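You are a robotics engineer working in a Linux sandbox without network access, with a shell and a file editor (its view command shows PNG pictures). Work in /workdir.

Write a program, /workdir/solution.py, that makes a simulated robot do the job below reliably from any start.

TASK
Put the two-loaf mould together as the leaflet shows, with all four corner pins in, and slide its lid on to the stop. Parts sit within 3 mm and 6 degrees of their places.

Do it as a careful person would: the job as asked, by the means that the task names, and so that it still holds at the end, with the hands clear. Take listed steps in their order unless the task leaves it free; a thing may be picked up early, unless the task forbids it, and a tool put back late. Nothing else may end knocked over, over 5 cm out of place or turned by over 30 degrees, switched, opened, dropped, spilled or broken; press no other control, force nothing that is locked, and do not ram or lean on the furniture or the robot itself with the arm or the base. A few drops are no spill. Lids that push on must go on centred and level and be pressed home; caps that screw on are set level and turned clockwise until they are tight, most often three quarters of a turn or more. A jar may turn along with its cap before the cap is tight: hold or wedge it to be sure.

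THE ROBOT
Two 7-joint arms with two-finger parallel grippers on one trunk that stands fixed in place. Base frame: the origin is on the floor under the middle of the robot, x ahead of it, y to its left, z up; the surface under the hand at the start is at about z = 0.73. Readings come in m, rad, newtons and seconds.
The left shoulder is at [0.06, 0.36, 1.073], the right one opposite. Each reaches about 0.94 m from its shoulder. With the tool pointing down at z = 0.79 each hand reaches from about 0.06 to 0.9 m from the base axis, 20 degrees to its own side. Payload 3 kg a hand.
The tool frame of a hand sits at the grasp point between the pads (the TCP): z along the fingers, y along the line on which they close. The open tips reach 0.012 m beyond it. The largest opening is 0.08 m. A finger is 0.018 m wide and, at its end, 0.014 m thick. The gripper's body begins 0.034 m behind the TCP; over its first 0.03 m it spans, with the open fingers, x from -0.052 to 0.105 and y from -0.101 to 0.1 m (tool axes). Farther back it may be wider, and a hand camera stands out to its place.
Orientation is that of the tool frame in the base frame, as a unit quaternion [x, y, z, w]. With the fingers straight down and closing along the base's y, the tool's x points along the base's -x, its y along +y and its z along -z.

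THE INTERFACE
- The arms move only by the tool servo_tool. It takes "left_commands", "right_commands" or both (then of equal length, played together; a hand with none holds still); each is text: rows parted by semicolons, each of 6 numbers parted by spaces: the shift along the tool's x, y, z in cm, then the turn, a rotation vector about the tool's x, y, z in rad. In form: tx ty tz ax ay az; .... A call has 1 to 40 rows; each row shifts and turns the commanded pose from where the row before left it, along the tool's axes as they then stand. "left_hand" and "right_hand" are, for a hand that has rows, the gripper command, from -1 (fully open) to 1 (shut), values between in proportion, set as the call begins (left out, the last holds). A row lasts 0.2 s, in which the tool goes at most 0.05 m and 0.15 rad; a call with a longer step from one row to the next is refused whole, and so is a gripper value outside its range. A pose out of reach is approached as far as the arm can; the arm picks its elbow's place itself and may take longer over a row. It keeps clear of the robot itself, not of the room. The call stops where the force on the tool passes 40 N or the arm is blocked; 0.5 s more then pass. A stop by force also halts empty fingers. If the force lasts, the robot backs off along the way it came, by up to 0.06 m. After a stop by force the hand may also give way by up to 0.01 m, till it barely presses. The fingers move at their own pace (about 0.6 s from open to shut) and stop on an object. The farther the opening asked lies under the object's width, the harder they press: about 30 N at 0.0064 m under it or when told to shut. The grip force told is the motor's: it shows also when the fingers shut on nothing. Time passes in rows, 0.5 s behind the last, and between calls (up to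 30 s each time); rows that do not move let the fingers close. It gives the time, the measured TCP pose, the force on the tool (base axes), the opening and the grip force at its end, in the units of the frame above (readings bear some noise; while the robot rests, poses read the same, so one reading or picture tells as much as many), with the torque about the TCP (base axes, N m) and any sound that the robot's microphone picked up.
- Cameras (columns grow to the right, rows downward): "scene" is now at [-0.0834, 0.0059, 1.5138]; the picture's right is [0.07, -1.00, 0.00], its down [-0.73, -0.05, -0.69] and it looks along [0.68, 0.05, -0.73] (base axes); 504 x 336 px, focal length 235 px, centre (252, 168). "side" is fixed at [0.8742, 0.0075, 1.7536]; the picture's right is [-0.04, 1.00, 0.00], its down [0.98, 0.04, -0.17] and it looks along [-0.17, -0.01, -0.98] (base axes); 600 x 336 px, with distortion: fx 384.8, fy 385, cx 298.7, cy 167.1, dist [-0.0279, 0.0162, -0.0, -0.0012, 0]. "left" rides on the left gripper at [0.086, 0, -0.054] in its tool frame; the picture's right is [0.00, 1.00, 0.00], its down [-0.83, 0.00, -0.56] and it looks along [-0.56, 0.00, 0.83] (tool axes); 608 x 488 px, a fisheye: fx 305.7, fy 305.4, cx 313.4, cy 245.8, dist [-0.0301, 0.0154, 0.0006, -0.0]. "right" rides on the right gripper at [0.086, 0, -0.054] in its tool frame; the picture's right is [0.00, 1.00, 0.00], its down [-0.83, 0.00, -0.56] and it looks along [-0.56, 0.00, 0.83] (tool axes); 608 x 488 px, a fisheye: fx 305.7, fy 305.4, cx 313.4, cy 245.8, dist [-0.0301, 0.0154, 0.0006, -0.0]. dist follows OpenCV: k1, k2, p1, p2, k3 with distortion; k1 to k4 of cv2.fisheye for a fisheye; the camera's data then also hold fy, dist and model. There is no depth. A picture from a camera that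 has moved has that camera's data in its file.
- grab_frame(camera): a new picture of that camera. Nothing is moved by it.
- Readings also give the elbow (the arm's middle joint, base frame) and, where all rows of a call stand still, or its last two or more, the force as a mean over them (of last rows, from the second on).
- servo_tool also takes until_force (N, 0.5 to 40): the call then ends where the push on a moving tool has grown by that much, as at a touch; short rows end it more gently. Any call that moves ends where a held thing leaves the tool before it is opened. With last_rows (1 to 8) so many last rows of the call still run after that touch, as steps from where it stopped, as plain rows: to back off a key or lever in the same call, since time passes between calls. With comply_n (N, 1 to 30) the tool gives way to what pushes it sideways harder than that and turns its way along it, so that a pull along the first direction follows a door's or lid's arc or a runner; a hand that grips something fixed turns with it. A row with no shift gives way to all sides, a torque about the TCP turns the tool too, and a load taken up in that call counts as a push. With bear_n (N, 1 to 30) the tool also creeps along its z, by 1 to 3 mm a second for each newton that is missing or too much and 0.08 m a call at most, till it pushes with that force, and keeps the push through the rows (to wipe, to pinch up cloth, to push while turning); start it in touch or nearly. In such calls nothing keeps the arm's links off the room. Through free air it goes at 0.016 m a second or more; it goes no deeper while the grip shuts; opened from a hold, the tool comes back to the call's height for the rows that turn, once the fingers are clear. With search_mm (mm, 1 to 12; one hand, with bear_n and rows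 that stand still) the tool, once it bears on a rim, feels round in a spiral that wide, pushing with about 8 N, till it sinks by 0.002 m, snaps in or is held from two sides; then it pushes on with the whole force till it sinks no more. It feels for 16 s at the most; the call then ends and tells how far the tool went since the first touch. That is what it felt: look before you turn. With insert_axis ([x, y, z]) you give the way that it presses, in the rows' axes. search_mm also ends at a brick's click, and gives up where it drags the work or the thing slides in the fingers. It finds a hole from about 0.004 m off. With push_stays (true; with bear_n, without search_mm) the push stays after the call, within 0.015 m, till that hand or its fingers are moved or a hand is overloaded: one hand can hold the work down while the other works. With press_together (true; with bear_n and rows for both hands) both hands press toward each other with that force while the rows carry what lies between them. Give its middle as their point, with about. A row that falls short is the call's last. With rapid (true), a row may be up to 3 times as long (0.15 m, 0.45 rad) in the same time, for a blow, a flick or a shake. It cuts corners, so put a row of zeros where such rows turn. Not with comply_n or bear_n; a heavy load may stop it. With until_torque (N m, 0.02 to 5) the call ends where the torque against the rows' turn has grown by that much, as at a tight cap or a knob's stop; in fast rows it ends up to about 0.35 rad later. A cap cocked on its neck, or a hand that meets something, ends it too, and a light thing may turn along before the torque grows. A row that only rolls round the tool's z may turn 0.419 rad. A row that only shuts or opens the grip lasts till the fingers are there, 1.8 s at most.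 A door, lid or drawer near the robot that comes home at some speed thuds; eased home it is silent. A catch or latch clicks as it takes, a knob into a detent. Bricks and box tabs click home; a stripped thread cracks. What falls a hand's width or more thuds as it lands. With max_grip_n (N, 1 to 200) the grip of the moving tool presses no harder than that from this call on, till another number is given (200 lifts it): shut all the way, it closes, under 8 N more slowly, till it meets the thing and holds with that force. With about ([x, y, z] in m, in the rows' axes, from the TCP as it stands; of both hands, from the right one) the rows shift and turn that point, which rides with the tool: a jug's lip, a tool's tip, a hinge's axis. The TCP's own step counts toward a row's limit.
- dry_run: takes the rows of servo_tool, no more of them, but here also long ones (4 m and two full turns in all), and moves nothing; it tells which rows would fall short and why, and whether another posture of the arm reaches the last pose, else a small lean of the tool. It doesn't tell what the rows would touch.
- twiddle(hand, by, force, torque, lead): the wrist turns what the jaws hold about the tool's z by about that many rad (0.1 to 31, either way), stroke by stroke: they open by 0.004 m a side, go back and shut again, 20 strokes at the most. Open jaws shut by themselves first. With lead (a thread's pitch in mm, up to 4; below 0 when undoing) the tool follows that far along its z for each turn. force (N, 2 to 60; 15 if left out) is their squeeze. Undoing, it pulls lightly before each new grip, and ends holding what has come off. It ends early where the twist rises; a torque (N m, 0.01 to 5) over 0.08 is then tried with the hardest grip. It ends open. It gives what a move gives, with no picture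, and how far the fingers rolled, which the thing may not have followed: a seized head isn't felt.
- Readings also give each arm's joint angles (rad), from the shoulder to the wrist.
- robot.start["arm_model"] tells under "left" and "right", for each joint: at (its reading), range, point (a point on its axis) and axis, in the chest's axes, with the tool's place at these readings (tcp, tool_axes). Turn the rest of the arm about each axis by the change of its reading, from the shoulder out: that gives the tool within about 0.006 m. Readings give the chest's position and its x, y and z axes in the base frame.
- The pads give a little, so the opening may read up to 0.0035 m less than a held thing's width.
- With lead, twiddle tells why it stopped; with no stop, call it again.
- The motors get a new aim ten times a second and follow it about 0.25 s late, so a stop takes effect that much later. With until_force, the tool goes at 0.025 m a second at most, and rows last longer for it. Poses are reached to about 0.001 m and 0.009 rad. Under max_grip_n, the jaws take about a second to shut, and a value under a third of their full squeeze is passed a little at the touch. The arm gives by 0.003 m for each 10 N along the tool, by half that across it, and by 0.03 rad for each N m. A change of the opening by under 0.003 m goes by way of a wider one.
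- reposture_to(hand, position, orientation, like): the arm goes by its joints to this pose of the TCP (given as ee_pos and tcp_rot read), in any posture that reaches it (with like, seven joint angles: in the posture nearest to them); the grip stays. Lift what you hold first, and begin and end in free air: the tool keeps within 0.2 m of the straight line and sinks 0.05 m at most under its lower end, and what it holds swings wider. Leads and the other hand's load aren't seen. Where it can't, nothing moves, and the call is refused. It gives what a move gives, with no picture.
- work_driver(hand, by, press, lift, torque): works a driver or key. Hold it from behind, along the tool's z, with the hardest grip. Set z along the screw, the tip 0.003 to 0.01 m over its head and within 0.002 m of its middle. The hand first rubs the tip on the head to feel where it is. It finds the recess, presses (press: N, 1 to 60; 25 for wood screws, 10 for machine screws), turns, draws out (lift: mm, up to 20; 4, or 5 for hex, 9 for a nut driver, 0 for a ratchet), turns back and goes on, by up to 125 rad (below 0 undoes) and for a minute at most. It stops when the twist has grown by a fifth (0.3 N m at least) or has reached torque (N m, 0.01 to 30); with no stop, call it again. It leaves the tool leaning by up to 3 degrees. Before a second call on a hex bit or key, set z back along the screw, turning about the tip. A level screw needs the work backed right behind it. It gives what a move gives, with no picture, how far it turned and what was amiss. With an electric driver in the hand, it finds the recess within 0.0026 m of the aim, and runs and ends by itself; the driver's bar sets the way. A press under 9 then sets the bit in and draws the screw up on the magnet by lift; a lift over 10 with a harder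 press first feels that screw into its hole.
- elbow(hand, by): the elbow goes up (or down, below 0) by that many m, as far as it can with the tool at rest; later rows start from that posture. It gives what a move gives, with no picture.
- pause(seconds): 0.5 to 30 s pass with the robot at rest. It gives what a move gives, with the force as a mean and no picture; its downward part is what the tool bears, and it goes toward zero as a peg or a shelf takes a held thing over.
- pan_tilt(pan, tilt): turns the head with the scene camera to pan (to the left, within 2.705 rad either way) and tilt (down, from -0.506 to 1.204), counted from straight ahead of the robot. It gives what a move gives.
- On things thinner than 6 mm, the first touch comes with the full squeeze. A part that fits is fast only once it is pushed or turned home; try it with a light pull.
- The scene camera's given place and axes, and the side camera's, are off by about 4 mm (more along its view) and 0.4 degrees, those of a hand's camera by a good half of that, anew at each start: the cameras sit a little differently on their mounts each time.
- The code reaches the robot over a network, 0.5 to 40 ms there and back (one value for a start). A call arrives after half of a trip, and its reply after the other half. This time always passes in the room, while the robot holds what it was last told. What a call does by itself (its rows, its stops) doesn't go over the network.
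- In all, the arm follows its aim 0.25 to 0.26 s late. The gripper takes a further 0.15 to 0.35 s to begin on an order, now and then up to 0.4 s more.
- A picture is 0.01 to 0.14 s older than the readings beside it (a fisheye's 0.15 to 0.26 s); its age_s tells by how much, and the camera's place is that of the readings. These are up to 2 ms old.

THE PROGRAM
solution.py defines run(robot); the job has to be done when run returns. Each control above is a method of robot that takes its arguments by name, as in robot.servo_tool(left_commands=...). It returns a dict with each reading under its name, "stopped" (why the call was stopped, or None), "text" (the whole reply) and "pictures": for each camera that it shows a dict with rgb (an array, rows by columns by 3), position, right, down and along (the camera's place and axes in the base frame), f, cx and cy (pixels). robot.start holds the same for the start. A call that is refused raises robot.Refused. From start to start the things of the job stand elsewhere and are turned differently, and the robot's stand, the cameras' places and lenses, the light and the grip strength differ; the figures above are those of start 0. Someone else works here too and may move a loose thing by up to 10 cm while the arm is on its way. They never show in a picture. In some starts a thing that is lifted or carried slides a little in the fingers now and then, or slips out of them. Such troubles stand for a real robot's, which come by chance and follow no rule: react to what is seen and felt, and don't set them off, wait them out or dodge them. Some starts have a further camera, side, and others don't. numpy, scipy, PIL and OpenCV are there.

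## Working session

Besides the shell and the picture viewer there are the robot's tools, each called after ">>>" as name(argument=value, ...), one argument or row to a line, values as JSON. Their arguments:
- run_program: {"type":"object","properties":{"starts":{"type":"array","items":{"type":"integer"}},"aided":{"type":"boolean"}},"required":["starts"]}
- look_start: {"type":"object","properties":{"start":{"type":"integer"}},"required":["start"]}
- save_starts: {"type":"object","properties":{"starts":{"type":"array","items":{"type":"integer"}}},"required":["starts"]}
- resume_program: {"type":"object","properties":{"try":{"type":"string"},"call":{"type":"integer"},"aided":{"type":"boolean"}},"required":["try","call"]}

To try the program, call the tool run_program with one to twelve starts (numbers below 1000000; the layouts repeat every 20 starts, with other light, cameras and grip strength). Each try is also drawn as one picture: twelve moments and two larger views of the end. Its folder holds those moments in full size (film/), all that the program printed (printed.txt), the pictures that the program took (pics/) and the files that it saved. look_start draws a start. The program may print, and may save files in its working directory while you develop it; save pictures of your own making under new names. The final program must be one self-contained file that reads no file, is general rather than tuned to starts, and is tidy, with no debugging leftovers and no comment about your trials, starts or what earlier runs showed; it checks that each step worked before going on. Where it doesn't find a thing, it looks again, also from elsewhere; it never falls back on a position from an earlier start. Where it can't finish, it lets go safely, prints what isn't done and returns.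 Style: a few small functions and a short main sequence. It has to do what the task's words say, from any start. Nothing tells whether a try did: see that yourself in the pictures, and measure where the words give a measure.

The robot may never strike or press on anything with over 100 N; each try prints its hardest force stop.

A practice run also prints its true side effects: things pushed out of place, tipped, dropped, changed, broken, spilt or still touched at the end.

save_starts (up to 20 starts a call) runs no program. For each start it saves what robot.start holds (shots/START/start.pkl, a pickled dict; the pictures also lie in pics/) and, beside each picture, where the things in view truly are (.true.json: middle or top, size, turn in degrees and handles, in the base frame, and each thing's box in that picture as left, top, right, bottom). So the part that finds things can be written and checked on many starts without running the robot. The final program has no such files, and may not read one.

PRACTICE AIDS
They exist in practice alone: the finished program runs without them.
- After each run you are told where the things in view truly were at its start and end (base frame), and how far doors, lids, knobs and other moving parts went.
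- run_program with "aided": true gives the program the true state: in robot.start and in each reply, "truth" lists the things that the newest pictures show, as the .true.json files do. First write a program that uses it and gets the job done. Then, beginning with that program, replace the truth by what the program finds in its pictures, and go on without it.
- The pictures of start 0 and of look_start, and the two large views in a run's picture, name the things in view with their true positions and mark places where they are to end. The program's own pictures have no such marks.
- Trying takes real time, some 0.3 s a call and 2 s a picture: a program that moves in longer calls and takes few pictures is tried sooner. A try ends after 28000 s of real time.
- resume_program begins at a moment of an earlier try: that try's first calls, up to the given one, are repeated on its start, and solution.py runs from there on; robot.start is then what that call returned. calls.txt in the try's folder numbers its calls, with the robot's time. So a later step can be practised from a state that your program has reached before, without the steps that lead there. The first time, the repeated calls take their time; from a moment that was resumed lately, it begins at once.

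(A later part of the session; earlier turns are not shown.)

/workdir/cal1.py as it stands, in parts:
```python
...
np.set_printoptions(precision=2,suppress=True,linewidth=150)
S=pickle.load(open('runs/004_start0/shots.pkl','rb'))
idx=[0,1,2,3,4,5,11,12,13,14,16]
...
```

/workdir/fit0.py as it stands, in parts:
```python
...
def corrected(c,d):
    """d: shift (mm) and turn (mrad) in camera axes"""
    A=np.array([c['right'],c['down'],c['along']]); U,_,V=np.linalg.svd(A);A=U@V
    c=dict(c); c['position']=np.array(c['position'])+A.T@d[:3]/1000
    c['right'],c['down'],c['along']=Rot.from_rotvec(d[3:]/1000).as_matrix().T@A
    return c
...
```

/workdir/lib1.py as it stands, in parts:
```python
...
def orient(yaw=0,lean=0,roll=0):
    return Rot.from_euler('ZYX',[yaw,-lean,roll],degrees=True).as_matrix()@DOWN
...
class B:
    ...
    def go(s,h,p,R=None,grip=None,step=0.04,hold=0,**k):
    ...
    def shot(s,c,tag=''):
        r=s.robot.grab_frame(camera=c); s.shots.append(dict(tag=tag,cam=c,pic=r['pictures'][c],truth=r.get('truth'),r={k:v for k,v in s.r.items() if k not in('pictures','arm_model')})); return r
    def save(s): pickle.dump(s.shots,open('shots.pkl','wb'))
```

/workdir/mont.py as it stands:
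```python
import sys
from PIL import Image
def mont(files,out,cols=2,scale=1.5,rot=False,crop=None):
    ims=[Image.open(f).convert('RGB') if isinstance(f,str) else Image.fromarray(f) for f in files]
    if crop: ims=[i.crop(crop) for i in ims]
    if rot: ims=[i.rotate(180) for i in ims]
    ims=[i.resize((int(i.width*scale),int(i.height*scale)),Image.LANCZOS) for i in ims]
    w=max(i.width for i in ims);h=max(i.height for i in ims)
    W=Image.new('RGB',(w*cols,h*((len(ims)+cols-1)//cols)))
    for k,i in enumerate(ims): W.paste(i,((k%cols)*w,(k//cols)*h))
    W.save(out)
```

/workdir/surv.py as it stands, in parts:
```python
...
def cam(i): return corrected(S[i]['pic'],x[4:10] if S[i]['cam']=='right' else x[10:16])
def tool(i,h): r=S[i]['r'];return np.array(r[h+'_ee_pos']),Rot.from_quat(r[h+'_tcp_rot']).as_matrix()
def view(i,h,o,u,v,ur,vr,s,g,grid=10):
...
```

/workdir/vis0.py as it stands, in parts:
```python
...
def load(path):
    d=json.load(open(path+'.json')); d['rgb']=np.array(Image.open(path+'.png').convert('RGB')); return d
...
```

View /workdir/v/a.png

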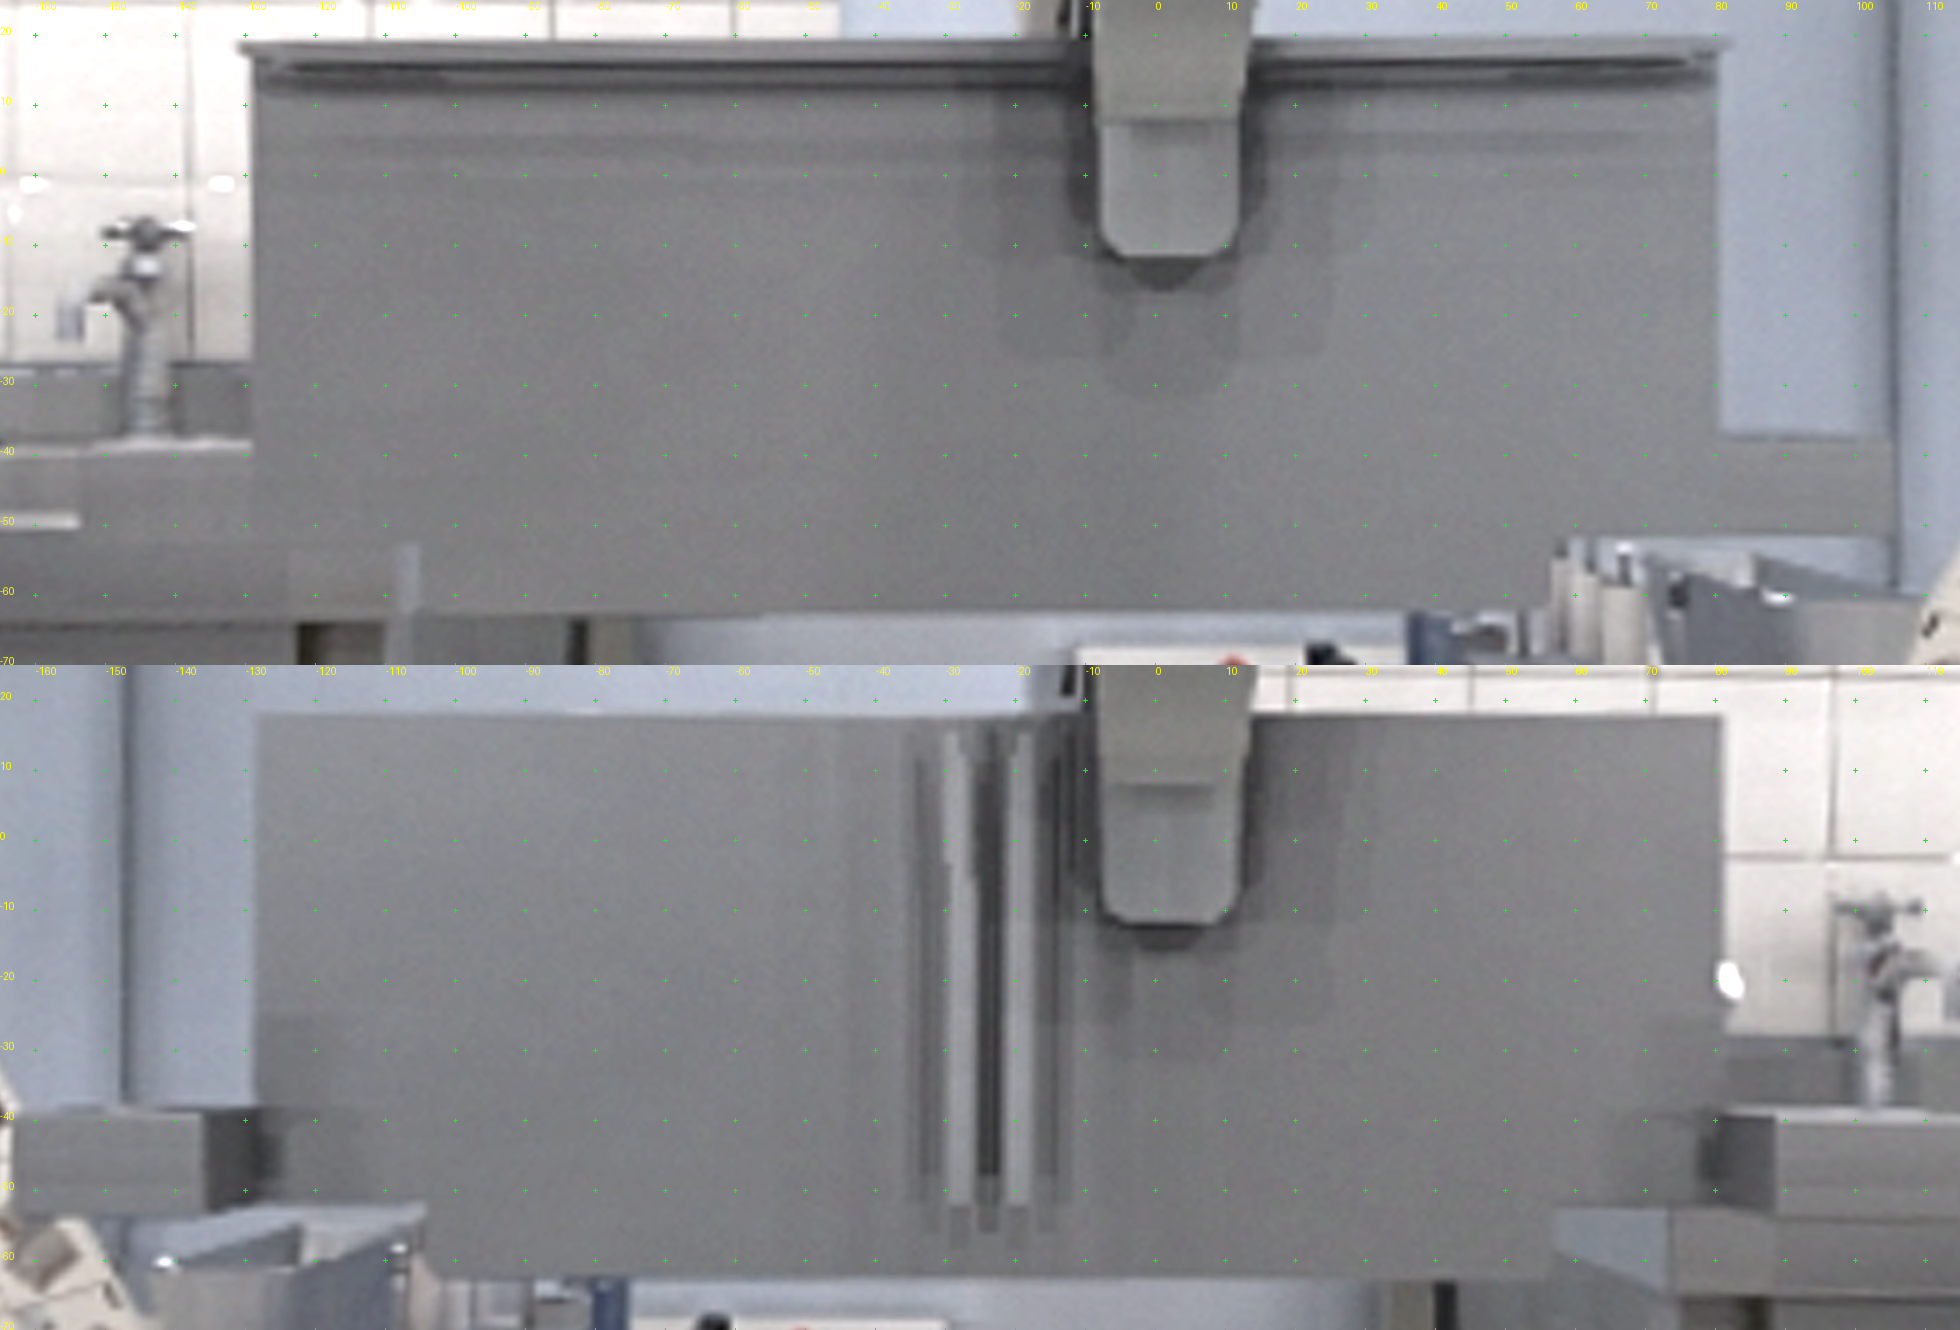

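View /workdir/v/b.png

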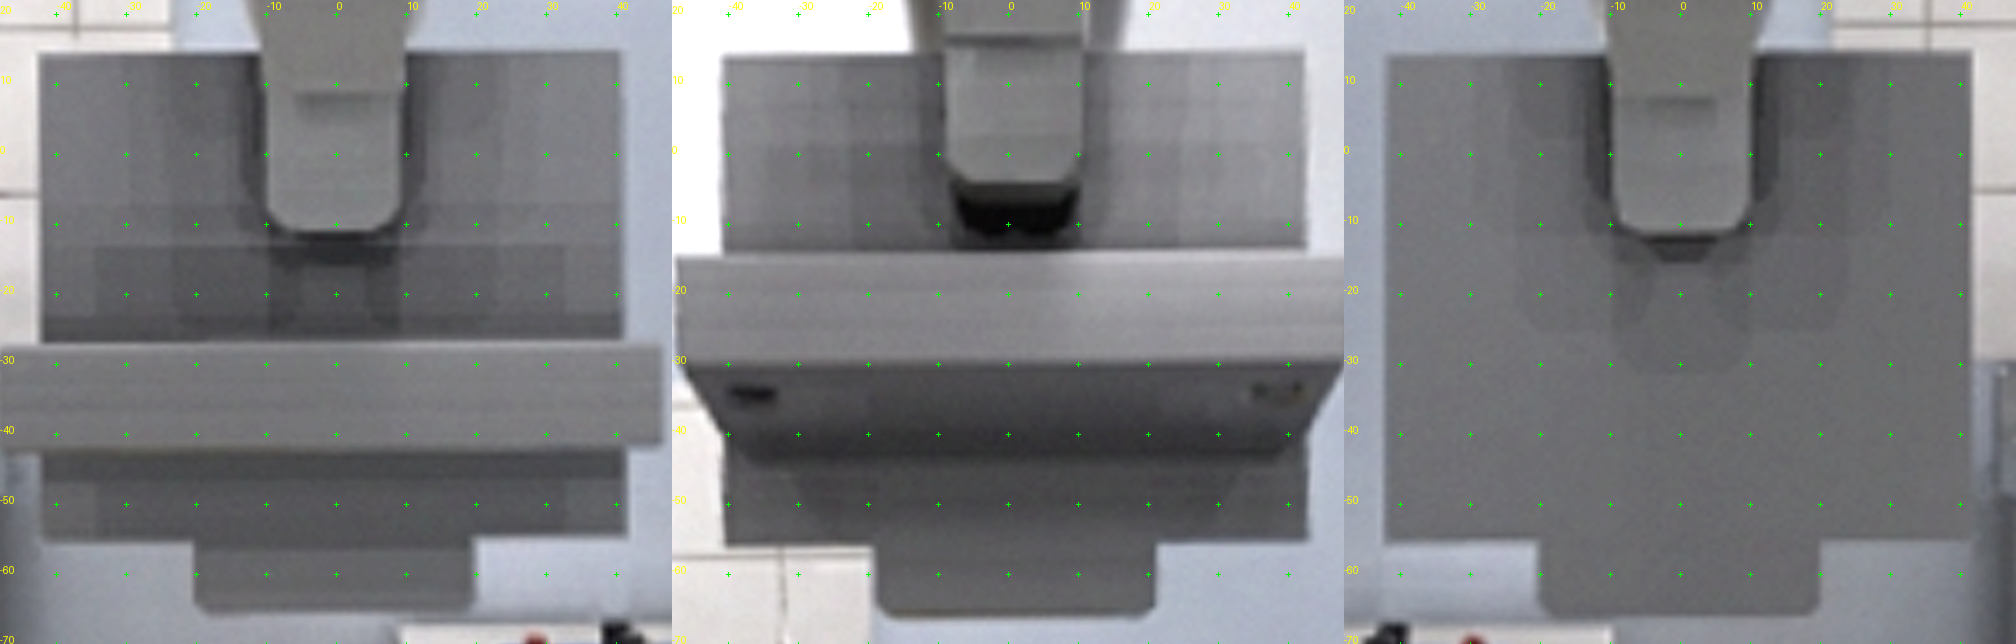

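```bash
cd /workdir
mkdir -p src; cat > src/a_geom.py <<'E'
"""Assembles the two-loaf mould and slides its lid on. Lengths are in mm, angles in degrees."""
import cv2
import numpy as np
from scipy.spatial.transform import Rotation

TABLE = 730.0
HANDS = ('left', 'right')
UP = np.array([0.0, 0.0, 1.0])


# ---------------------------------------------------------------- poses

def frame(x=0.0, y=0.0, z=0.0, yaw=0.0, pitch=0.0, roll=0.0):
    pose = np.eye(4)
    pose[:3, :3] = Rotation.from_euler('ZYX', [yaw, pitch, roll], degrees=True).as_matrix()
    pose[:3, 3] = x, y, z
    return pose


def twist(step):
    """Pose of a small shift (mm) and rotation vector (degrees)."""
    pose = np.eye(4)
    pose[:3, :3] = cv2.Rodrigues(np.radians(step[3:]))[0]
    pose[:3, 3] = step[:3]
    return pose


def untwist(pose):
    return np.r_[pose[:3, 3], Rotation.from_matrix(pose[:3, :3]).as_rotvec(degrees=True)]


def inv(pose):
    return np.linalg.inv(pose)


def carry(pose, points):
    return np.asarray(points, float) @ pose[:3, :3].T + pose[:3, 3]


def shifted(pose, by):
    pose = pose.copy()
    pose[:3, 3] += by
    return pose


def yaw_of(pose):
    return np.degrees(np.arctan2(pose[1, 0], pose[0, 0]))


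def wrap(angle, period=360.0):
    return (angle + period / 2) % period - period / 2


E
cat > src/b_shapes.py <<'E'
# ---------------------------------------------------------------- shapes

def box(x0, x1, y0, y1, z0, z1):
    return [[min(x0, x1), min(y0, y1), min(z0, z1)], [max(x0, x1), max(y0, y1), max(z0, z1)]]


def inside(boxes, points):
    points = points[:, None]
    return ((points > boxes[:, 0]) & (points < boxes[:, 1])).all(2).any(1)


def box_edges(boxes, spacing):
    """Samples of the outer edges of a union of boxes: point, tangent, two face normals, dark side."""
    axes, rows = np.eye(3), []
    for low, high in boxes:
        for k in range(3):
            i, j, length = (k + 1) % 3, (k + 2) % 3, high[k] - low[k]
            count = int(np.ceil(length / spacing))
            for a in (-1, 1):
                for b in (-1, 1):
                    for t in (np.arange(count) + 0.5) / count:
                        point = (low + high + (high - low) * (a * axes[i] + b * axes[j])) / 2
                        point[k] = low[k] + t * length
                        rows.append([point, axes[k], a * axes[i], b * axes[j], np.zeros(3)])
    rows = np.array(rows)
    step = 0.3 * (rows[:, 2] - rows[:, 3])
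    return rows[~inside(boxes, rows[:, 0] + step) & ~inside(boxes, rows[:, 0] - step)]


def rim(points, outward):
    """Samples of the rim of a dark opening in a level face."""
    return np.array([[p, np.cross(UP, o), UP, UP, -np.asarray(o, float)] for p, o in zip(points, outward)])


def hole(x, y, z, radius):
    outward = [(np.cos(a), np.sin(a), 0) for a in np.arange(8) * np.pi / 4]
    return rim((x, y, z) + radius * np.array(outward), outward)


def slot(x, y, z, half_x, half_y):
    def spread(half):
        return np.linspace(2.5 - half, half - 2.5, int(half / 4) + 1)
    return np.concatenate(
        [rim([(x + t, y + s * half_y, z)], [(0, s, 0)]) for s in (-1, 1) for t in spread(half_x)]
        + [rim([(x + s * half_x, y + t, z)], [(s, 0, 0)]) for s in (-1, 1) for t in spread(half_y)])


class Shape:
    """A rigid body as boxes, with the edges by which it is found in a picture."""

    def __init__(self, boxes, rims=(), spacing=8.0):
        self.boxes = np.array(boxes, float)
        self.edges = np.concatenate([box_edges(self.boxes, spacing), *rims])


BOTH = (-1, 1)
BASE = Shape([box(-131, 131, -56, 56, -16, 0)],
             [slot(0, 44 * s, -0.7, 81.3, 2.7) for s in BOTH] + [slot(100 * s, 0, -0.7, 2.7, 20.7) for s in BOTH]
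             + [hole(117.5 * s, 34 * t, -0.7, 3.9) for s in BOTH for t in BOTH])
SIDE = Shape([box(-104.5, 104.5, -2, 2, 0, 70), box(-80.3, 80.3, -2, 2, -10, 0), box(-100, 100, -8, -2, 67, 70)]
             + [box(104.5 * s, 128 * s, -2, 20, 0, 14) for s in BOTH]
             + [box(2.5 * s, 5.5 * s, 2, 7, 0, 66) for s in BOTH], spacing=6)
END = Shape([box(-41.5, 41.5, -2, 2, 0, 70), box(-20, 20, -2, 2, -10, 0), box(-41.5, 41.5, -28, -2, 14.5, 28)],
            spacing=4)
DIVIDER = Shape([box(-41, 41, -2, 2, 0, 68)], spacing=4)
LID = Shape([box(-107.5, 107.5, -57.5, 57.5, 0, 3), box(104.5, 107.5, -54.5, 54.5, -7, 0), box(-22, 22, -9, 9, 3, 26)]
            + [box(-107.5, 107.5, 54.5 * s, 57.5 * s, -8, 0) for s in BOTH], spacing=6)
RACK = Shape([box(-145, 145, -77.5, 77.5, 0, 16)])
BLOCK = Shape([box(-90, 90, -30, 30, 0, 45)])


E
cat > src/c_vision.py <<'E'
# ---------------------------------------------------------------- pictures

class Body:
    """A thing with its pose: in the room, or in the frame of the hand that carries it."""

    def __init__(self, name, shape=None, pose=None):
        self.name, self.shape, self.pose, self.hand = name, shape, pose, None

    def place(self, tools):
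        return self.pose if self.hand is None else tools[self.hand] @ self.pose


def hand_boxes(opening):
    """The gripper in its tool frame: body, rear block, wrist, fingers; the camera comes last."""
    gap = opening / 2
    return np.array([box(-33, 33, -103, 103, -100, -34), box(-53, -30, -16, 16, -80, -36), box(-50, 50, -50, 50, -260, -100)]
                    + [box(-10, 10, s * (gap - 1), s * (gap + 16), -10, 13) for s in BOTH]
                    + [box(-12, 12, s * (gap + 8), s * (gap + 28), -36, -10) for s in BOTH]
                    + [box(30, 106, -14, 14, -85, -42)], float)


def blocked(boxes, eye, points):
    """Whether the boxes hide the points from the eye."""
    with np.errstate(divide='ignore', invalid='ignore'):
        t = (boxes[None] - eye) / (points - eye)[:, None, None]
    near, far = t.min(2).max(2), t.max(2).min(2)
    return ((near < far) & (far > 0) & (near < 1)).any(1)


class View:
    """A picture of a hand camera, with the state of the hands when it was taken."""

    def __init__(self, hand, picture, mount, tools, openings):
        self.hand, self.mount, self.tools, self.openings = hand, mount, tools, openings
        self.nominal = frame(*np.array(picture['position']) * 1000)
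        self.nominal[:3, :3] = Rotation.from_matrix(
            np.column_stack([picture[k] for k in ('right', 'down', 'along')])).as_matrix()
        self.focal = np.array([picture['f'], picture['fy']])
        self.centre = np.array([picture['cx'], picture['cy']])
        self.dist = picture['dist']
        self.rgb = cv2.GaussianBlur(picture['rgb'].astype(np.float32), (0, 0), 0.7)

    @property
    def pose(self):
        return self.nominal @ self.mount.pose

    def project(self, points):
        q = carry(inv(self.pose), points)
        radius = np.hypot(q[..., 0], q[..., 1]) + 1e-9
        angle = np.arctan2(radius, q[..., 2])
        bent = angle * np.polyval([*self.dist[::-1], 1], angle ** 2)
        return q[..., :2] * (bent / radius)[..., None] * self.focal + self.centre

    def framed(self, pixels):
        size = np.array(self.rgb.shape[1::-1])
        return (((pixels > 5) & (pixels < size - 6)).all(-1)
                & (np.linalg.norm((pixels - self.centre) / self.focal, axis=-1) < 1.02))

    def sample(self, pixels):
        flat = pixels.reshape(len(pixels), -1, 2).astype(np.float32)
        return cv2.remap(self.rgb, flat, None, cv2.INTER_CUBIC).reshape(*pixels.shape[:-1], 3)

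    def sees(self, points, bodies):
        """Which points lie in the picture, above the table and hidden by no body or hand."""
        eye = self.pose[:3, 3]
        solids = [(b.place(self.tools), b.shape.boxes) for b in bodies if b.pose is not None]
        solids += [(self.tools[h], hand_boxes(self.openings[h])[:-1 if h == self.hand else None]) for h in HANDS]
        seen = self.framed(self.project(points)) & (points[:, 2] > TABLE - 1)
        for pose, boxes in solids:
            seen[seen] = ~blocked(boxes, carry(inv(pose), eye), carry(inv(pose), points[seen]))
        return seen

    def edges(self, body, bodies):
        """The body's edge samples that this picture shows."""
        pose, edges = body.place(self.tools), body.shape.edges
        sight = carry(inv(pose), self.pose[:3, 3]) - edges[:, 0]
        sight /= np.linalg.norm(sight, axis=1)[:, None]
        facing = np.einsum('nki,ni->nk', edges[:, 2:4], sight).max(1) > 0.05
        across = abs((edges[:, 1] * sight).sum(1)) < 0.97
        lifted = edges[:, 0] + 0.2 * (edges[:, 2] + edges[:, 3]) + 0.8 * edges[:, 4].any(1)[:, None] * UP
        return edges[facing & across & self.sees(carry(pose, lifted), bodies)]

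    def crossings(self, pose, edges):
        """Pixels of edge samples, their normals in the picture, and whether those point to a dark side."""
        pixels = self.project(carry(pose, edges[:, 0]))
        along = self.project(carry(pose, edges[:, 0] + 0.1 * edges[:, 1])) - pixels
        normals = along[:, ::-1] * (-1, 1) / (np.linalg.norm(along, axis=1)[:, None] + 1e-9)
        dark = np.sign(((self.project(carry(pose, edges[:, 0] + 0.1 * edges[:, 4])) - pixels) * normals).sum(1))
        return pixels, normals * np.where(dark < 0, -1, 1)[:, None], dark != 0

    def contrast(self, pixels, normals, dark, reach):
        """Offsets along the normals, and the picture's edge strength at each of them."""
        offsets = np.arange(-reach - 1, reach + 1.01, 0.5)
        line = pixels[:, None] + offsets[:, None] * normals[:, None]
        along = normals[:, None, ::-1] * (1, -1)
        colours = sum(self.sample(line + k * along) for k in (-1, 0, 1)) / 3
        drop = colours[:, :-2] - colours[:, 2:]
        strength = np.where(dark[:, None], np.maximum(drop.mean(2), 0), np.sqrt((drop ** 2).mean(2)))
        return offsets[1:-1], strength

    def match(self, pose, edges, reach):
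        """For each edge sample the picture's edge nearby: its pixel, the normal and a weight."""
        pixels, normals, dark = self.crossings(pose, edges)
        offsets, strength = self.contrast(pixels, normals, dark, reach)
        before, here, after = strength[:, :-2], strength[:, 1:-1], strength[:, 2:]
        merit = np.sqrt(here) * ((here >= before) & (here > after)) / (1 + (offsets[1:-1] / reach) ** 2)
        best = np.arange(len(pixels)), merit.argmax(1)
        before, here, after = before[best], here[best], after[best]
        fine = 0.25 * (after - before) / np.maximum(2 * here - before - after, 1e-6)
        weight = np.clip((here - 1.5) / 5, 0, 1) * (merit[best] > 0)
        return pixels + (offsets[1:-1][best[1]] + np.clip(fine, -0.3, 0.3))[:, None] * normals, normals, weight


def fit(views, targets, bodies, slack, reaches=(5, 3, 2, 2)):
    """Moves the bodies (or camera mounts) in slack, each within its six tolerances, till the targets' edges
    lie on the pictures' edges. Returns the share of edge samples that then agree."""
    free = [(body, axis, value) for body, values in slack.items() for axis, value in enumerate(values) if value]
    origin = {body: body.pose for body in slack}
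    firmness = np.array([1 / value for _, _, value in free])
    x = np.zeros(len(free))

    def misses(x):
        steps = {body: np.zeros(6) for body in slack}
        for (body, axis, _), value in zip(free, x):
            steps[body][axis] = value
        for body in slack:
            body.pose = origin[body] @ twist(steps[body])
        return np.concatenate([((view.project(carry(body.place(view.tools), edges[:, 0])) - pixels) * normals).sum(1)
                               for view, body, edges, pixels, normals, _ in matches])

    for reach in reaches:
        shown = [(view, body, view.edges(body, bodies)) for view in views for body in targets]
        matches = [(view, body, edges, *view.match(body.place(view.tools), edges, reach))
                   for view, body, edges in shown if len(edges)]
        if not matches:
            return 0.0
        weight = np.concatenate([match[-1] for match in matches])
        miss = misses(x)
        slope = np.array([(misses(x + 0.01 * e) - miss) / 0.01 for e in np.eye(len(x))]).reshape(len(x), len(miss)).T
        step = np.zeros(len(x))
        for scale in reach * np.array([1, 0.5, 0.35, 0.25, 0.25, 0.25]):
            trust = slope.T * weight / (1 + ((miss + slope @ step) / scale) ** 2) ** 2
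            step = np.linalg.solve(trust @ slope + np.diag(firmness ** 2), -trust @ miss - firmness ** 2 * x)
        x = x + step
        miss = misses(x)
    return float(((abs(miss) < 1) & (weight > 0.1)).sum() / max(len(miss), 30))


E
cat > dev.py <<'E'
import pickle,glob,sys,time
import numpy as np
np.set_printoptions(precision=2,suppress=True,linewidth=170)
for f in sorted(glob.glob('/workdir/src/*.py')): exec(compile(open(f).read(),f,'exec'))
from mont import mont
def tools_of(r):
    T={}
    for h in HANDS:
        T[h]=frame(*np.array(r[h+'_ee_pos'])*1000);T[h][:3,:3]=Rotation.from_quat(r[h+'_tcp_rot']).as_matrix()
    return T,{h:r[h+'_width']*1000 for h in HANDS}
def load_views(run):
    S=pickle.load(open(f'/workdir/runs/{run}/shots.pkl','rb'))
    M={h:Body(h,None,np.eye(4)) for h in HANDS}
    return S,M,[View(s['cam'],s['pic'],M[s['cam']],*tools_of(s['r'])) if s['cam'] in HANDS else None for s in S]
def overlay(v,targets,bodies,scale=1.6,gain=1.8,mag=6):
    im=cv2.resize(np.clip(v.rgb*gain,0,255).astype('u1'),None,fx=scale,fy=scale,interpolation=cv2.INTER_CUBIC)
    for b in targets:
        e=v.edges(b,bodies)
        if not len(e):continue
        P=b.place(v.tools);u=v.project(carry(P,e[:,0]));q,n,w=v.match(P,e,2)
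        for a,c,k in zip(u,q,w):
            f=lambda p:tuple(((p+.5)*scale*16).astype(int).tolist())
            if k>0.1: cv2.line(im,f(a),f(a+(c-a)*mag),(255,0,0),1,cv2.LINE_AA,4)
            cv2.circle(im,f(a),14,(0,255,0) if k>0.1 else (255,0,255),-1,cv2.LINE_AA,4)
    return im
def desc(b): return np.r_[b.pose[:3,3],Rotation.from_matrix(b.pose[:3,:3]).as_euler('ZYX',degrees=True)]
E
cat > t.py <<'E'
from dev import *
S,M,V=load_views('004_start0')
base=Body('base',BASE,frame(834,-66,746,-82));lid=Body('lid',LID,frame(628,-111,738,-88))
H=frame(736,182,730,-6.2);rack=Body('rack',RACK,H)
s1=Body('s1',SIDE,frame(738,199,746,-6.2)@frame(0,-6));s2=Body('s2',SIDE,frame(743,243,746,-6.2)@frame(0,-6))
e1=Body('e1',END,frame(637,140,746,-6.2)@frame(0,13));e2=Body('e2',END,frame(824,119,746,-6.2)@frame(0,13));dv=Body('d',DIVIDER,frame(731,138,735.5,-6.2))
blk=Body('blk',BLOCK,frame(771,-277,730,1))
B=[base,lid,rack,s1,s2,e1,e2,dv,blk]
vs=V[:23];t=time.time()
flat=(10,10,3,0,0,3)
print(fit(vs,[base,lid],B,{base:flat,lid:flat,M['left']:(3,3,3,.4,.4,.4),M['right']:(3,3,3,.4,.4,.4)},(14,10,7,5,3,2,2)),time.time()-t)
print(desc(base),desc(lid),untwist(M['left'].pose),untwist(M['right'].pose),sep='\n')
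for b in B[2:]: print(b.name,fit(vs,[b],B,{b:(5,5,3,2,2,2)}),desc(b),untwist(inv(rack.pose)@b.pose))
pickle.dump(({b.name:b.pose for b in B},{h:M[h].pose for h in HANDS}),open('s0fit.pkl','wb'))
for i,v in enumerate(vs):
    keep=M[v.hand].pose; n=len(v.edges(base,B))+len(v.edges(lid,B))
    if n<100: continue
    q0=fit([v],B,B,{},(2,));q=fit([v],B,B,{M[v.hand]:(1,1,1,.3,.3,.3)},(2,2))
    print(i,n,round(q0,2),round(q,2),untwist(inv(keep)@M[v.hand].pose));M[v.hand].pose=keep
mont([overlay(V[i],B,B) for i in (4,13,19,20)],'v/a.png',2,1)
E
python3 t.py
```

```text
0.7916603256734135 2.35378098487854
[833.52 -65.9  745.28 -81.98   0.     0.  ]
[ 627.   -111.5   737.53  -88.4     0.      0.  ]
[ 0.98 -2.1  -3.14  0.15 -0.12 -0.03]
[-0.86  2.32 -1.42 -0.18 -0.17  0.22]
rack 0.7901069518716578 [736.16 182.46 728.39  -6.31   0.15   0.22] [ 0.  0.  0. -0.  0.  0.]
s1 0.6273127753303964 [736.75 194.29 745.62  -6.34   0.09   0.48] [-0.76 11.89 17.18  0.27 -0.06 -0.04]
s2 0.6265884652981427 [741.46 237.59 745.66  -6.35   0.19   0.15] [-0.83 55.45 17.06 -0.07  0.04 -0.04]
e1 0.781807372175981 [638.23 153.45 745.56  -6.36  -0.12   0.59] [-94.2  -39.52  17.07   0.37  -0.27  -0.05]
e2 0.7535294117647059 [824.92 132.06 745.4   -6.34   0.02   0.15] [ 93.71 -40.28  17.4   -0.06  -0.13  -0.03]
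d 0.7957317073170732 [730.99 137.53 734.33  -6.36   0.    -0.17] [ -0.22 -45.2    6.1   -0.39  -0.15  -0.05]
blk 0.6519337016574586 [ 770.47 -277.97  729.38    1.14    0.42   -0.05] [  84.67 -453.86    2.93   -0.31    0.28    7.45]
0 340 0.57 0.87 [ 0.27 -0.24 -0.58 -0.2  -0.25  0.32]
1 287 0.8 0.94 [ 0.06 -0.59  0.25 -0.04 -0.04 -0.02]
2 436 0.82 0.81 [-0.14 -0.4  -0.24 -0.1   0.    0.11]
3 378 0.77 0.83 [-0.24 -0.6   0.02 -0.12 -0.02 -0.19]
4 405 0.83 0.85 [-0.17 -0.77  0.47 -0.18 -0.02 -0.04]
5 373 0.86 0.87 [ 0.28 -0.59 -0.02 -0.14 -0.02 -0.04]
6 311 0.77 0.81 [-0.66 -0.43 -0.32 -0.03  0.08 -0.05]
7 369 0.87 0.93 [ 0.11 -0.47 -0.13 -0.22 -0.05  0.05]
8 392 0.48 0.84 [-0.28 -1.54  0.32 -0.08 -0.07 -0.01]
9 388 0.73 0.87 [-1.37 -0.28 -0.31 -0.19  0.   -0.06]
10 357 0.77 0.9 [-0.5  -0.7  -0.8  -0.05  0.16 -0.15]
11 342 0.77 0.91 [ 0.14  0.47 -0.38 -0.01 -0.01  0.06]
12 469 0.88 0.89 [ 0.02 -0.07 -0.06 -0.03 -0.06  0.11]
13 436 0.8 0.82 [ 0.47 -0.2   0.2  -0.06 -0.07 -0.07]
14 285 0.8 0.89 [ 0.5  -0.27 -0.5  -0.07 -0.07  0.11]
15 343 0.69 0.83 [ 0.09 -0.31  0.26 -0.06 -0.05 -0.2 ]
16 409 0.79 0.81 [-0.24 -0.32 -0.18 -0.02  0.06 -0.07]
17 239 0.8 0.86 [ 0.14  0.22 -0.86  0.12  0.04 -0.05]
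19 272 0.67 0.73 [ 0.12 -0.33 -0.    0.06  0.01 -0.08]
20 267 0.71 0.73 [-0.16  0.03 -0.14 -0.06  0.06  0.01]
21 199 0.75 0.76 [ 0.31  0.48 -0.11  0.2  -0.05  0.05]
22 272 0.65 0.71 [ 0.26  0.26 -0.51  0.07 -0.02 -0.03]
```

View /workdir/v/a.png

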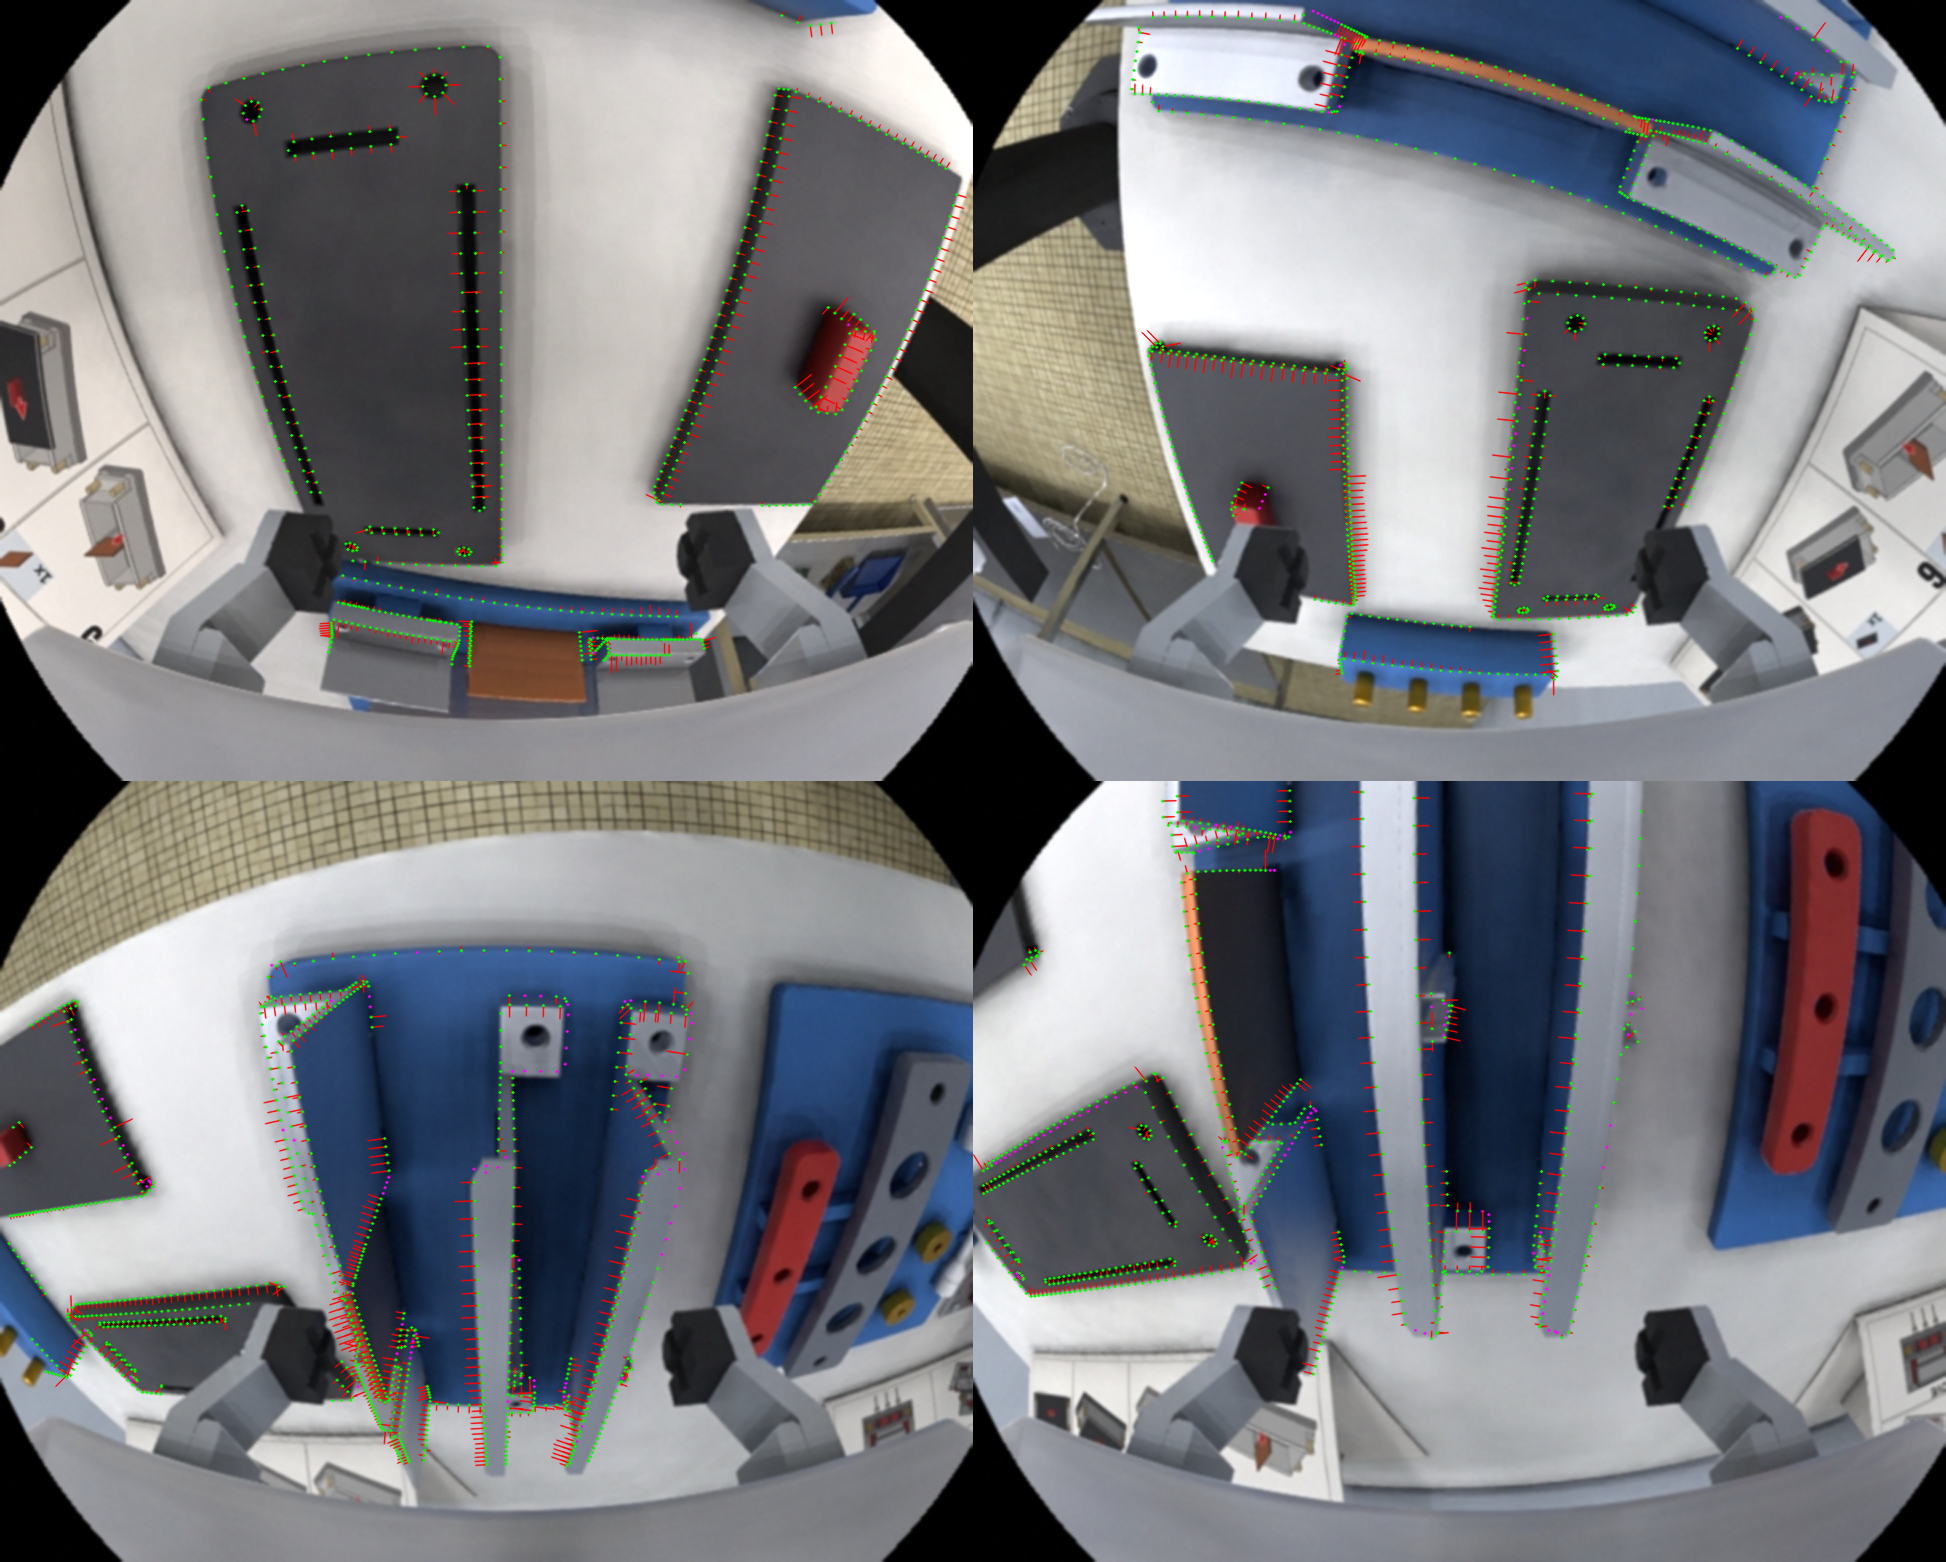

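```bash
cd /workdir; cat lib1.py > solution.py; cat >> solution.py <<'E'
def run(robot):
    b=B(robot)
    try: main(b)
    finally: b.save()
def main(b):
    h='right';p=np.array([0.74,-0.1,0.87])
    for d,a in [((0,0,0.05),(60,0)),((0,0,-0.03),(60,0)),((0.04,0,0),(60,0)),((-0.05,0,0),(60,0)),((0,0.05,0),(60,0)),((0,-0.05,0),(60,0)),((0,0,0),(30,0)),((0,0,0),(90,0)),((0,0,0),(60,10)),((0,0,0),(60,0,10)),((0,0,0),(60,0,-10))]:
        b.go(h,p+d,orient(*a));b.go(h,p,orient(60));b.shot(h,'now')
        b.r=b.robot.pause(seconds=1);b.shot(h,'late')
E
```

```text
(no output)
```

>>> run_program(
  starts=[0],
)

```text
start 0: the program ran to its end; ended at 44 s after 55 calls; force stops 0; side effects: none; picture: runs/006_start0/film.png
truly, at the start (base frame, m): black mould base middle [0.834, -0.066, 0.738], turned -82.0 degrees; black sliding lid middle [0.628, -0.111, 0.747], turned -88.0 degrees; long mould side middle [0.738, 0.199, 0.776], turned -6.0 degrees; short mould end middle [0.637, 0.14, 0.775], turned -6.0 degrees; long mould side middle [0.743, 0.243, 0.776], turned -6.0 degrees; short mould end middle [0.824, 0.119, 0.775], turned -6.0 degrees; copper divider middle [0.731, 0.138, 0.769], turned -6.0 degrees; brass corner pin middle [0.703, -0.278, 0.771], turned -89.0 degrees; brass corner pin middle [0.748, -0.277, 0.771], turned -89.0 degrees; brass corner pin middle [0.793, -0.276, 0.771], turned -89.0 degrees; brass corner pin middle [0.838, -0.275, 0.771], turned -89.0 degrees; pin holder middle [0.771, -0.277, 0.752], turned 1.0 degrees; red press bar middle [0.75, 0.338, 0.76], turned 0.0 degrees; slotted holder middle [0.736, 0.182, 0.745], turned -6.0 degrees; white nozzle middle [0.657, 0.48, 0.75], turned -90.0 degrees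; grey clamp plate middle [0.75, 0.406, 0.76], turned 0.0 degrees
truly, at the end (base frame, m): black mould base middle [0.834, -0.066, 0.738], turned -82.0 degrees; black sliding lid middle [0.628, -0.111, 0.747], turned -88.0 degrees; long mould side middle [0.738, 0.199, 0.776], turned -6.0 degrees; short mould end middle [0.637, 0.14, 0.775], turned -6.0 degrees; long mould side middle [0.743, 0.243, 0.776], turned -6.0 degrees; short mould end middle [0.824, 0.119, 0.775], turned -6.0 degrees; copper divider middle [0.731, 0.138, 0.769], turned -6.0 degrees; brass corner pin middle [0.703, -0.278, 0.771], turned -89.0 degrees; brass corner pin middle [0.748, -0.277, 0.771], turned -89.0 degrees; brass corner pin middle [0.793, -0.276, 0.771], turned -89.0 degrees; brass corner pin middle [0.838, -0.275, 0.771], turned -89.0 degrees; pin holder middle [0.771, -0.277, 0.752], turned 1.0 degrees; slotted holder middle [0.736, 0.182, 0.745], turned -6.0 degrees; loaf mould leaflet middle [1.081, -0.101, 0.863], turned -81.0 degrees; red press bar middle [0.75, 0.338, 0.76], turned 0.0 degrees; white nozzle middle [0.657, 0.48, 0.75], turned -90.0 degrees
.1 ] F [0.2, 0.7, -0.5] T [0.0, 0.02, -0.03] w 0.0801 0.1 
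right [ 0.78 -0.1   0.87] [60. -0.  0.] err [-0.6  0.1 -0.6] [ 0.24  0.27 -0.1 ] F [0.7, -0.5, 0.3] T [-0.01, -0.02, 0.04] w 0.0801 0.1 
right [ 0.74 -0.1   0.87] [60. -0.  0.] err [-0.6  0.1  0.6] [ 0.31 -0.08 -0.1 ] F [-0.5, -1.0, -0.4] T [-0.03, -0.01, 0.01] w 0.0801 0.0 
right [ 0.69 -0.1   0.87] [60. -0.  0.] err [-0.1 -0.2  0.3] [ 0.21 -0.14 -0.1 ] F [0.5, 0.6, 0.1] T [-0.03, 0.05, -0.05] w 0.0801 0.0 
right [ 0.74 -0.1   0.87] [60. -0.  0.] err [ 0.1 -0.2  1.1] [ 0.24  0.27 -0.1 ] F [-0.8, 0.0, -0.2] T [0.0, -0.01, -0.01] w 0.0801 0.0 
right [ 0.74 -0.05  0.87] [60. -0.  0.] err [ 0.8 -0.2  0.3] [ 0.1   0.06 -0.1 ] F [0.3, -0.7, 0.3] T [0.05, 0.04, 0.02] w 0.0801 0.0 
right [ 0.74 -0.1   0.87] [60. -0.  0.] err [-0.9  0.4  0.5] [ 0.31 -0.08  0.  ] F [-0.9, 0.2, 0.5] T [0.0, -0.04, 0.01] w 0.0801 0.0 
right [ 0.74 -0.15  0.87] [60. -0.  0.] err [-0.1  0.6  0. ] [ 0.31 -0.08  0.  ] F [-0.2, 0.7, -0.2] T [-0.01, 0.03, 0.03] w 0.0801 0.1 
right [ 0.74 -0.1   0.87] [60. -0.  0.] err [ 0.6  0.7 -1.1] [ 0.1   0.06 -0.1 ] F [-0.6, -0.6, 0.4] T [0.0, 0.0, 0.01] w 0.0801 0.1 
right [ 0.74 -0.1   0.87] [30. -0.  0.] err [0.2 0.3 0.2] [0.   0.   0.02] F [0.3, -0.6, -0.1] T [-0.01, -0.04, -0.01] w 0.0801 0.1 
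right [ 0.74 -0.1   0.87] [60. -0.  0.] err [0.  0.8 0.2] [-0.1  -0.06  0.41] F [-0.6, -0.7, 0.3] T [0.02, 0.0, -0.03] w 0.0801 0.0 
right [ 0.74 -0.1   0.87] [90. -0.  0.] err [ 0.1 -0.3 -0.3] [ 0.08 -0.08  0.16] F [0.2, 0.6, -0.9] T [0.03, 0.03, -0.03] w 0.0801 0.0 
right [ 0.74 -0.1   0.87] [60. -0.  0.] err [ 0.4  0.5 -0.2] [ 0.27 -0.24  0.1 ] F [-1.1, 0.7, 0.3] T [0.01, 0.0, 0.01] w 0.0801 0.1 
right [ 0.74 -0.1   0.87] [60. 10.  0.] err [0.3 0.  0.8] [ 0.04 -0.18 -0.14] F [-0.6, 0.1, -0.7] T [0.02, -0.01, -0.03] w 0.0801 0.1 
right [ 0.74 -0.1   0.87] [60. -0.  0.] err [0.2 0.8 0.5] [-0.14 -0.21 -0.1 ] F [0.5, 0.2, 0.7] T [0.0, -0.01, -0.05] w 0.0801 0.0 
right [ 0.74 -0.1   0.87] [60. -0. 10.] err [-0.1  1.3  0.7] [ 0.1  -0.03  0.12] F [-0.5, -0.5, -0.6] T [-0.02, 0.0, 0.0] w 0.0801 0.0 
right [ 0.74 -0.1   0.87] [60. -0.  0.] err [-0.3  0.8  0.8] [ 0.02 -0.26  0.  ] F [-1.1, -1.0, -0.5] T [0.05, -0.01, 0.01] w 0.0801 0.1 
right [ 0.74 -0.1   0.87] [ 60.  -0. -10.] err [0.4 0.1 0.5] [ 0.34 -0.25  0.01] F [-0.3, -1.1, 0.0] T [0.0, -0.01, -0.03] w 0.0801 0.1 
right [ 0.74 -0.1   0.87] [60. -0.  0.] err [-0.1  0.8  0. ] [-0.2  -0.11  0.1 ] F [0.2, -0.4, 0.7] T [-0.01, 0.04, -0.02] w 0.0801 0.1
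```

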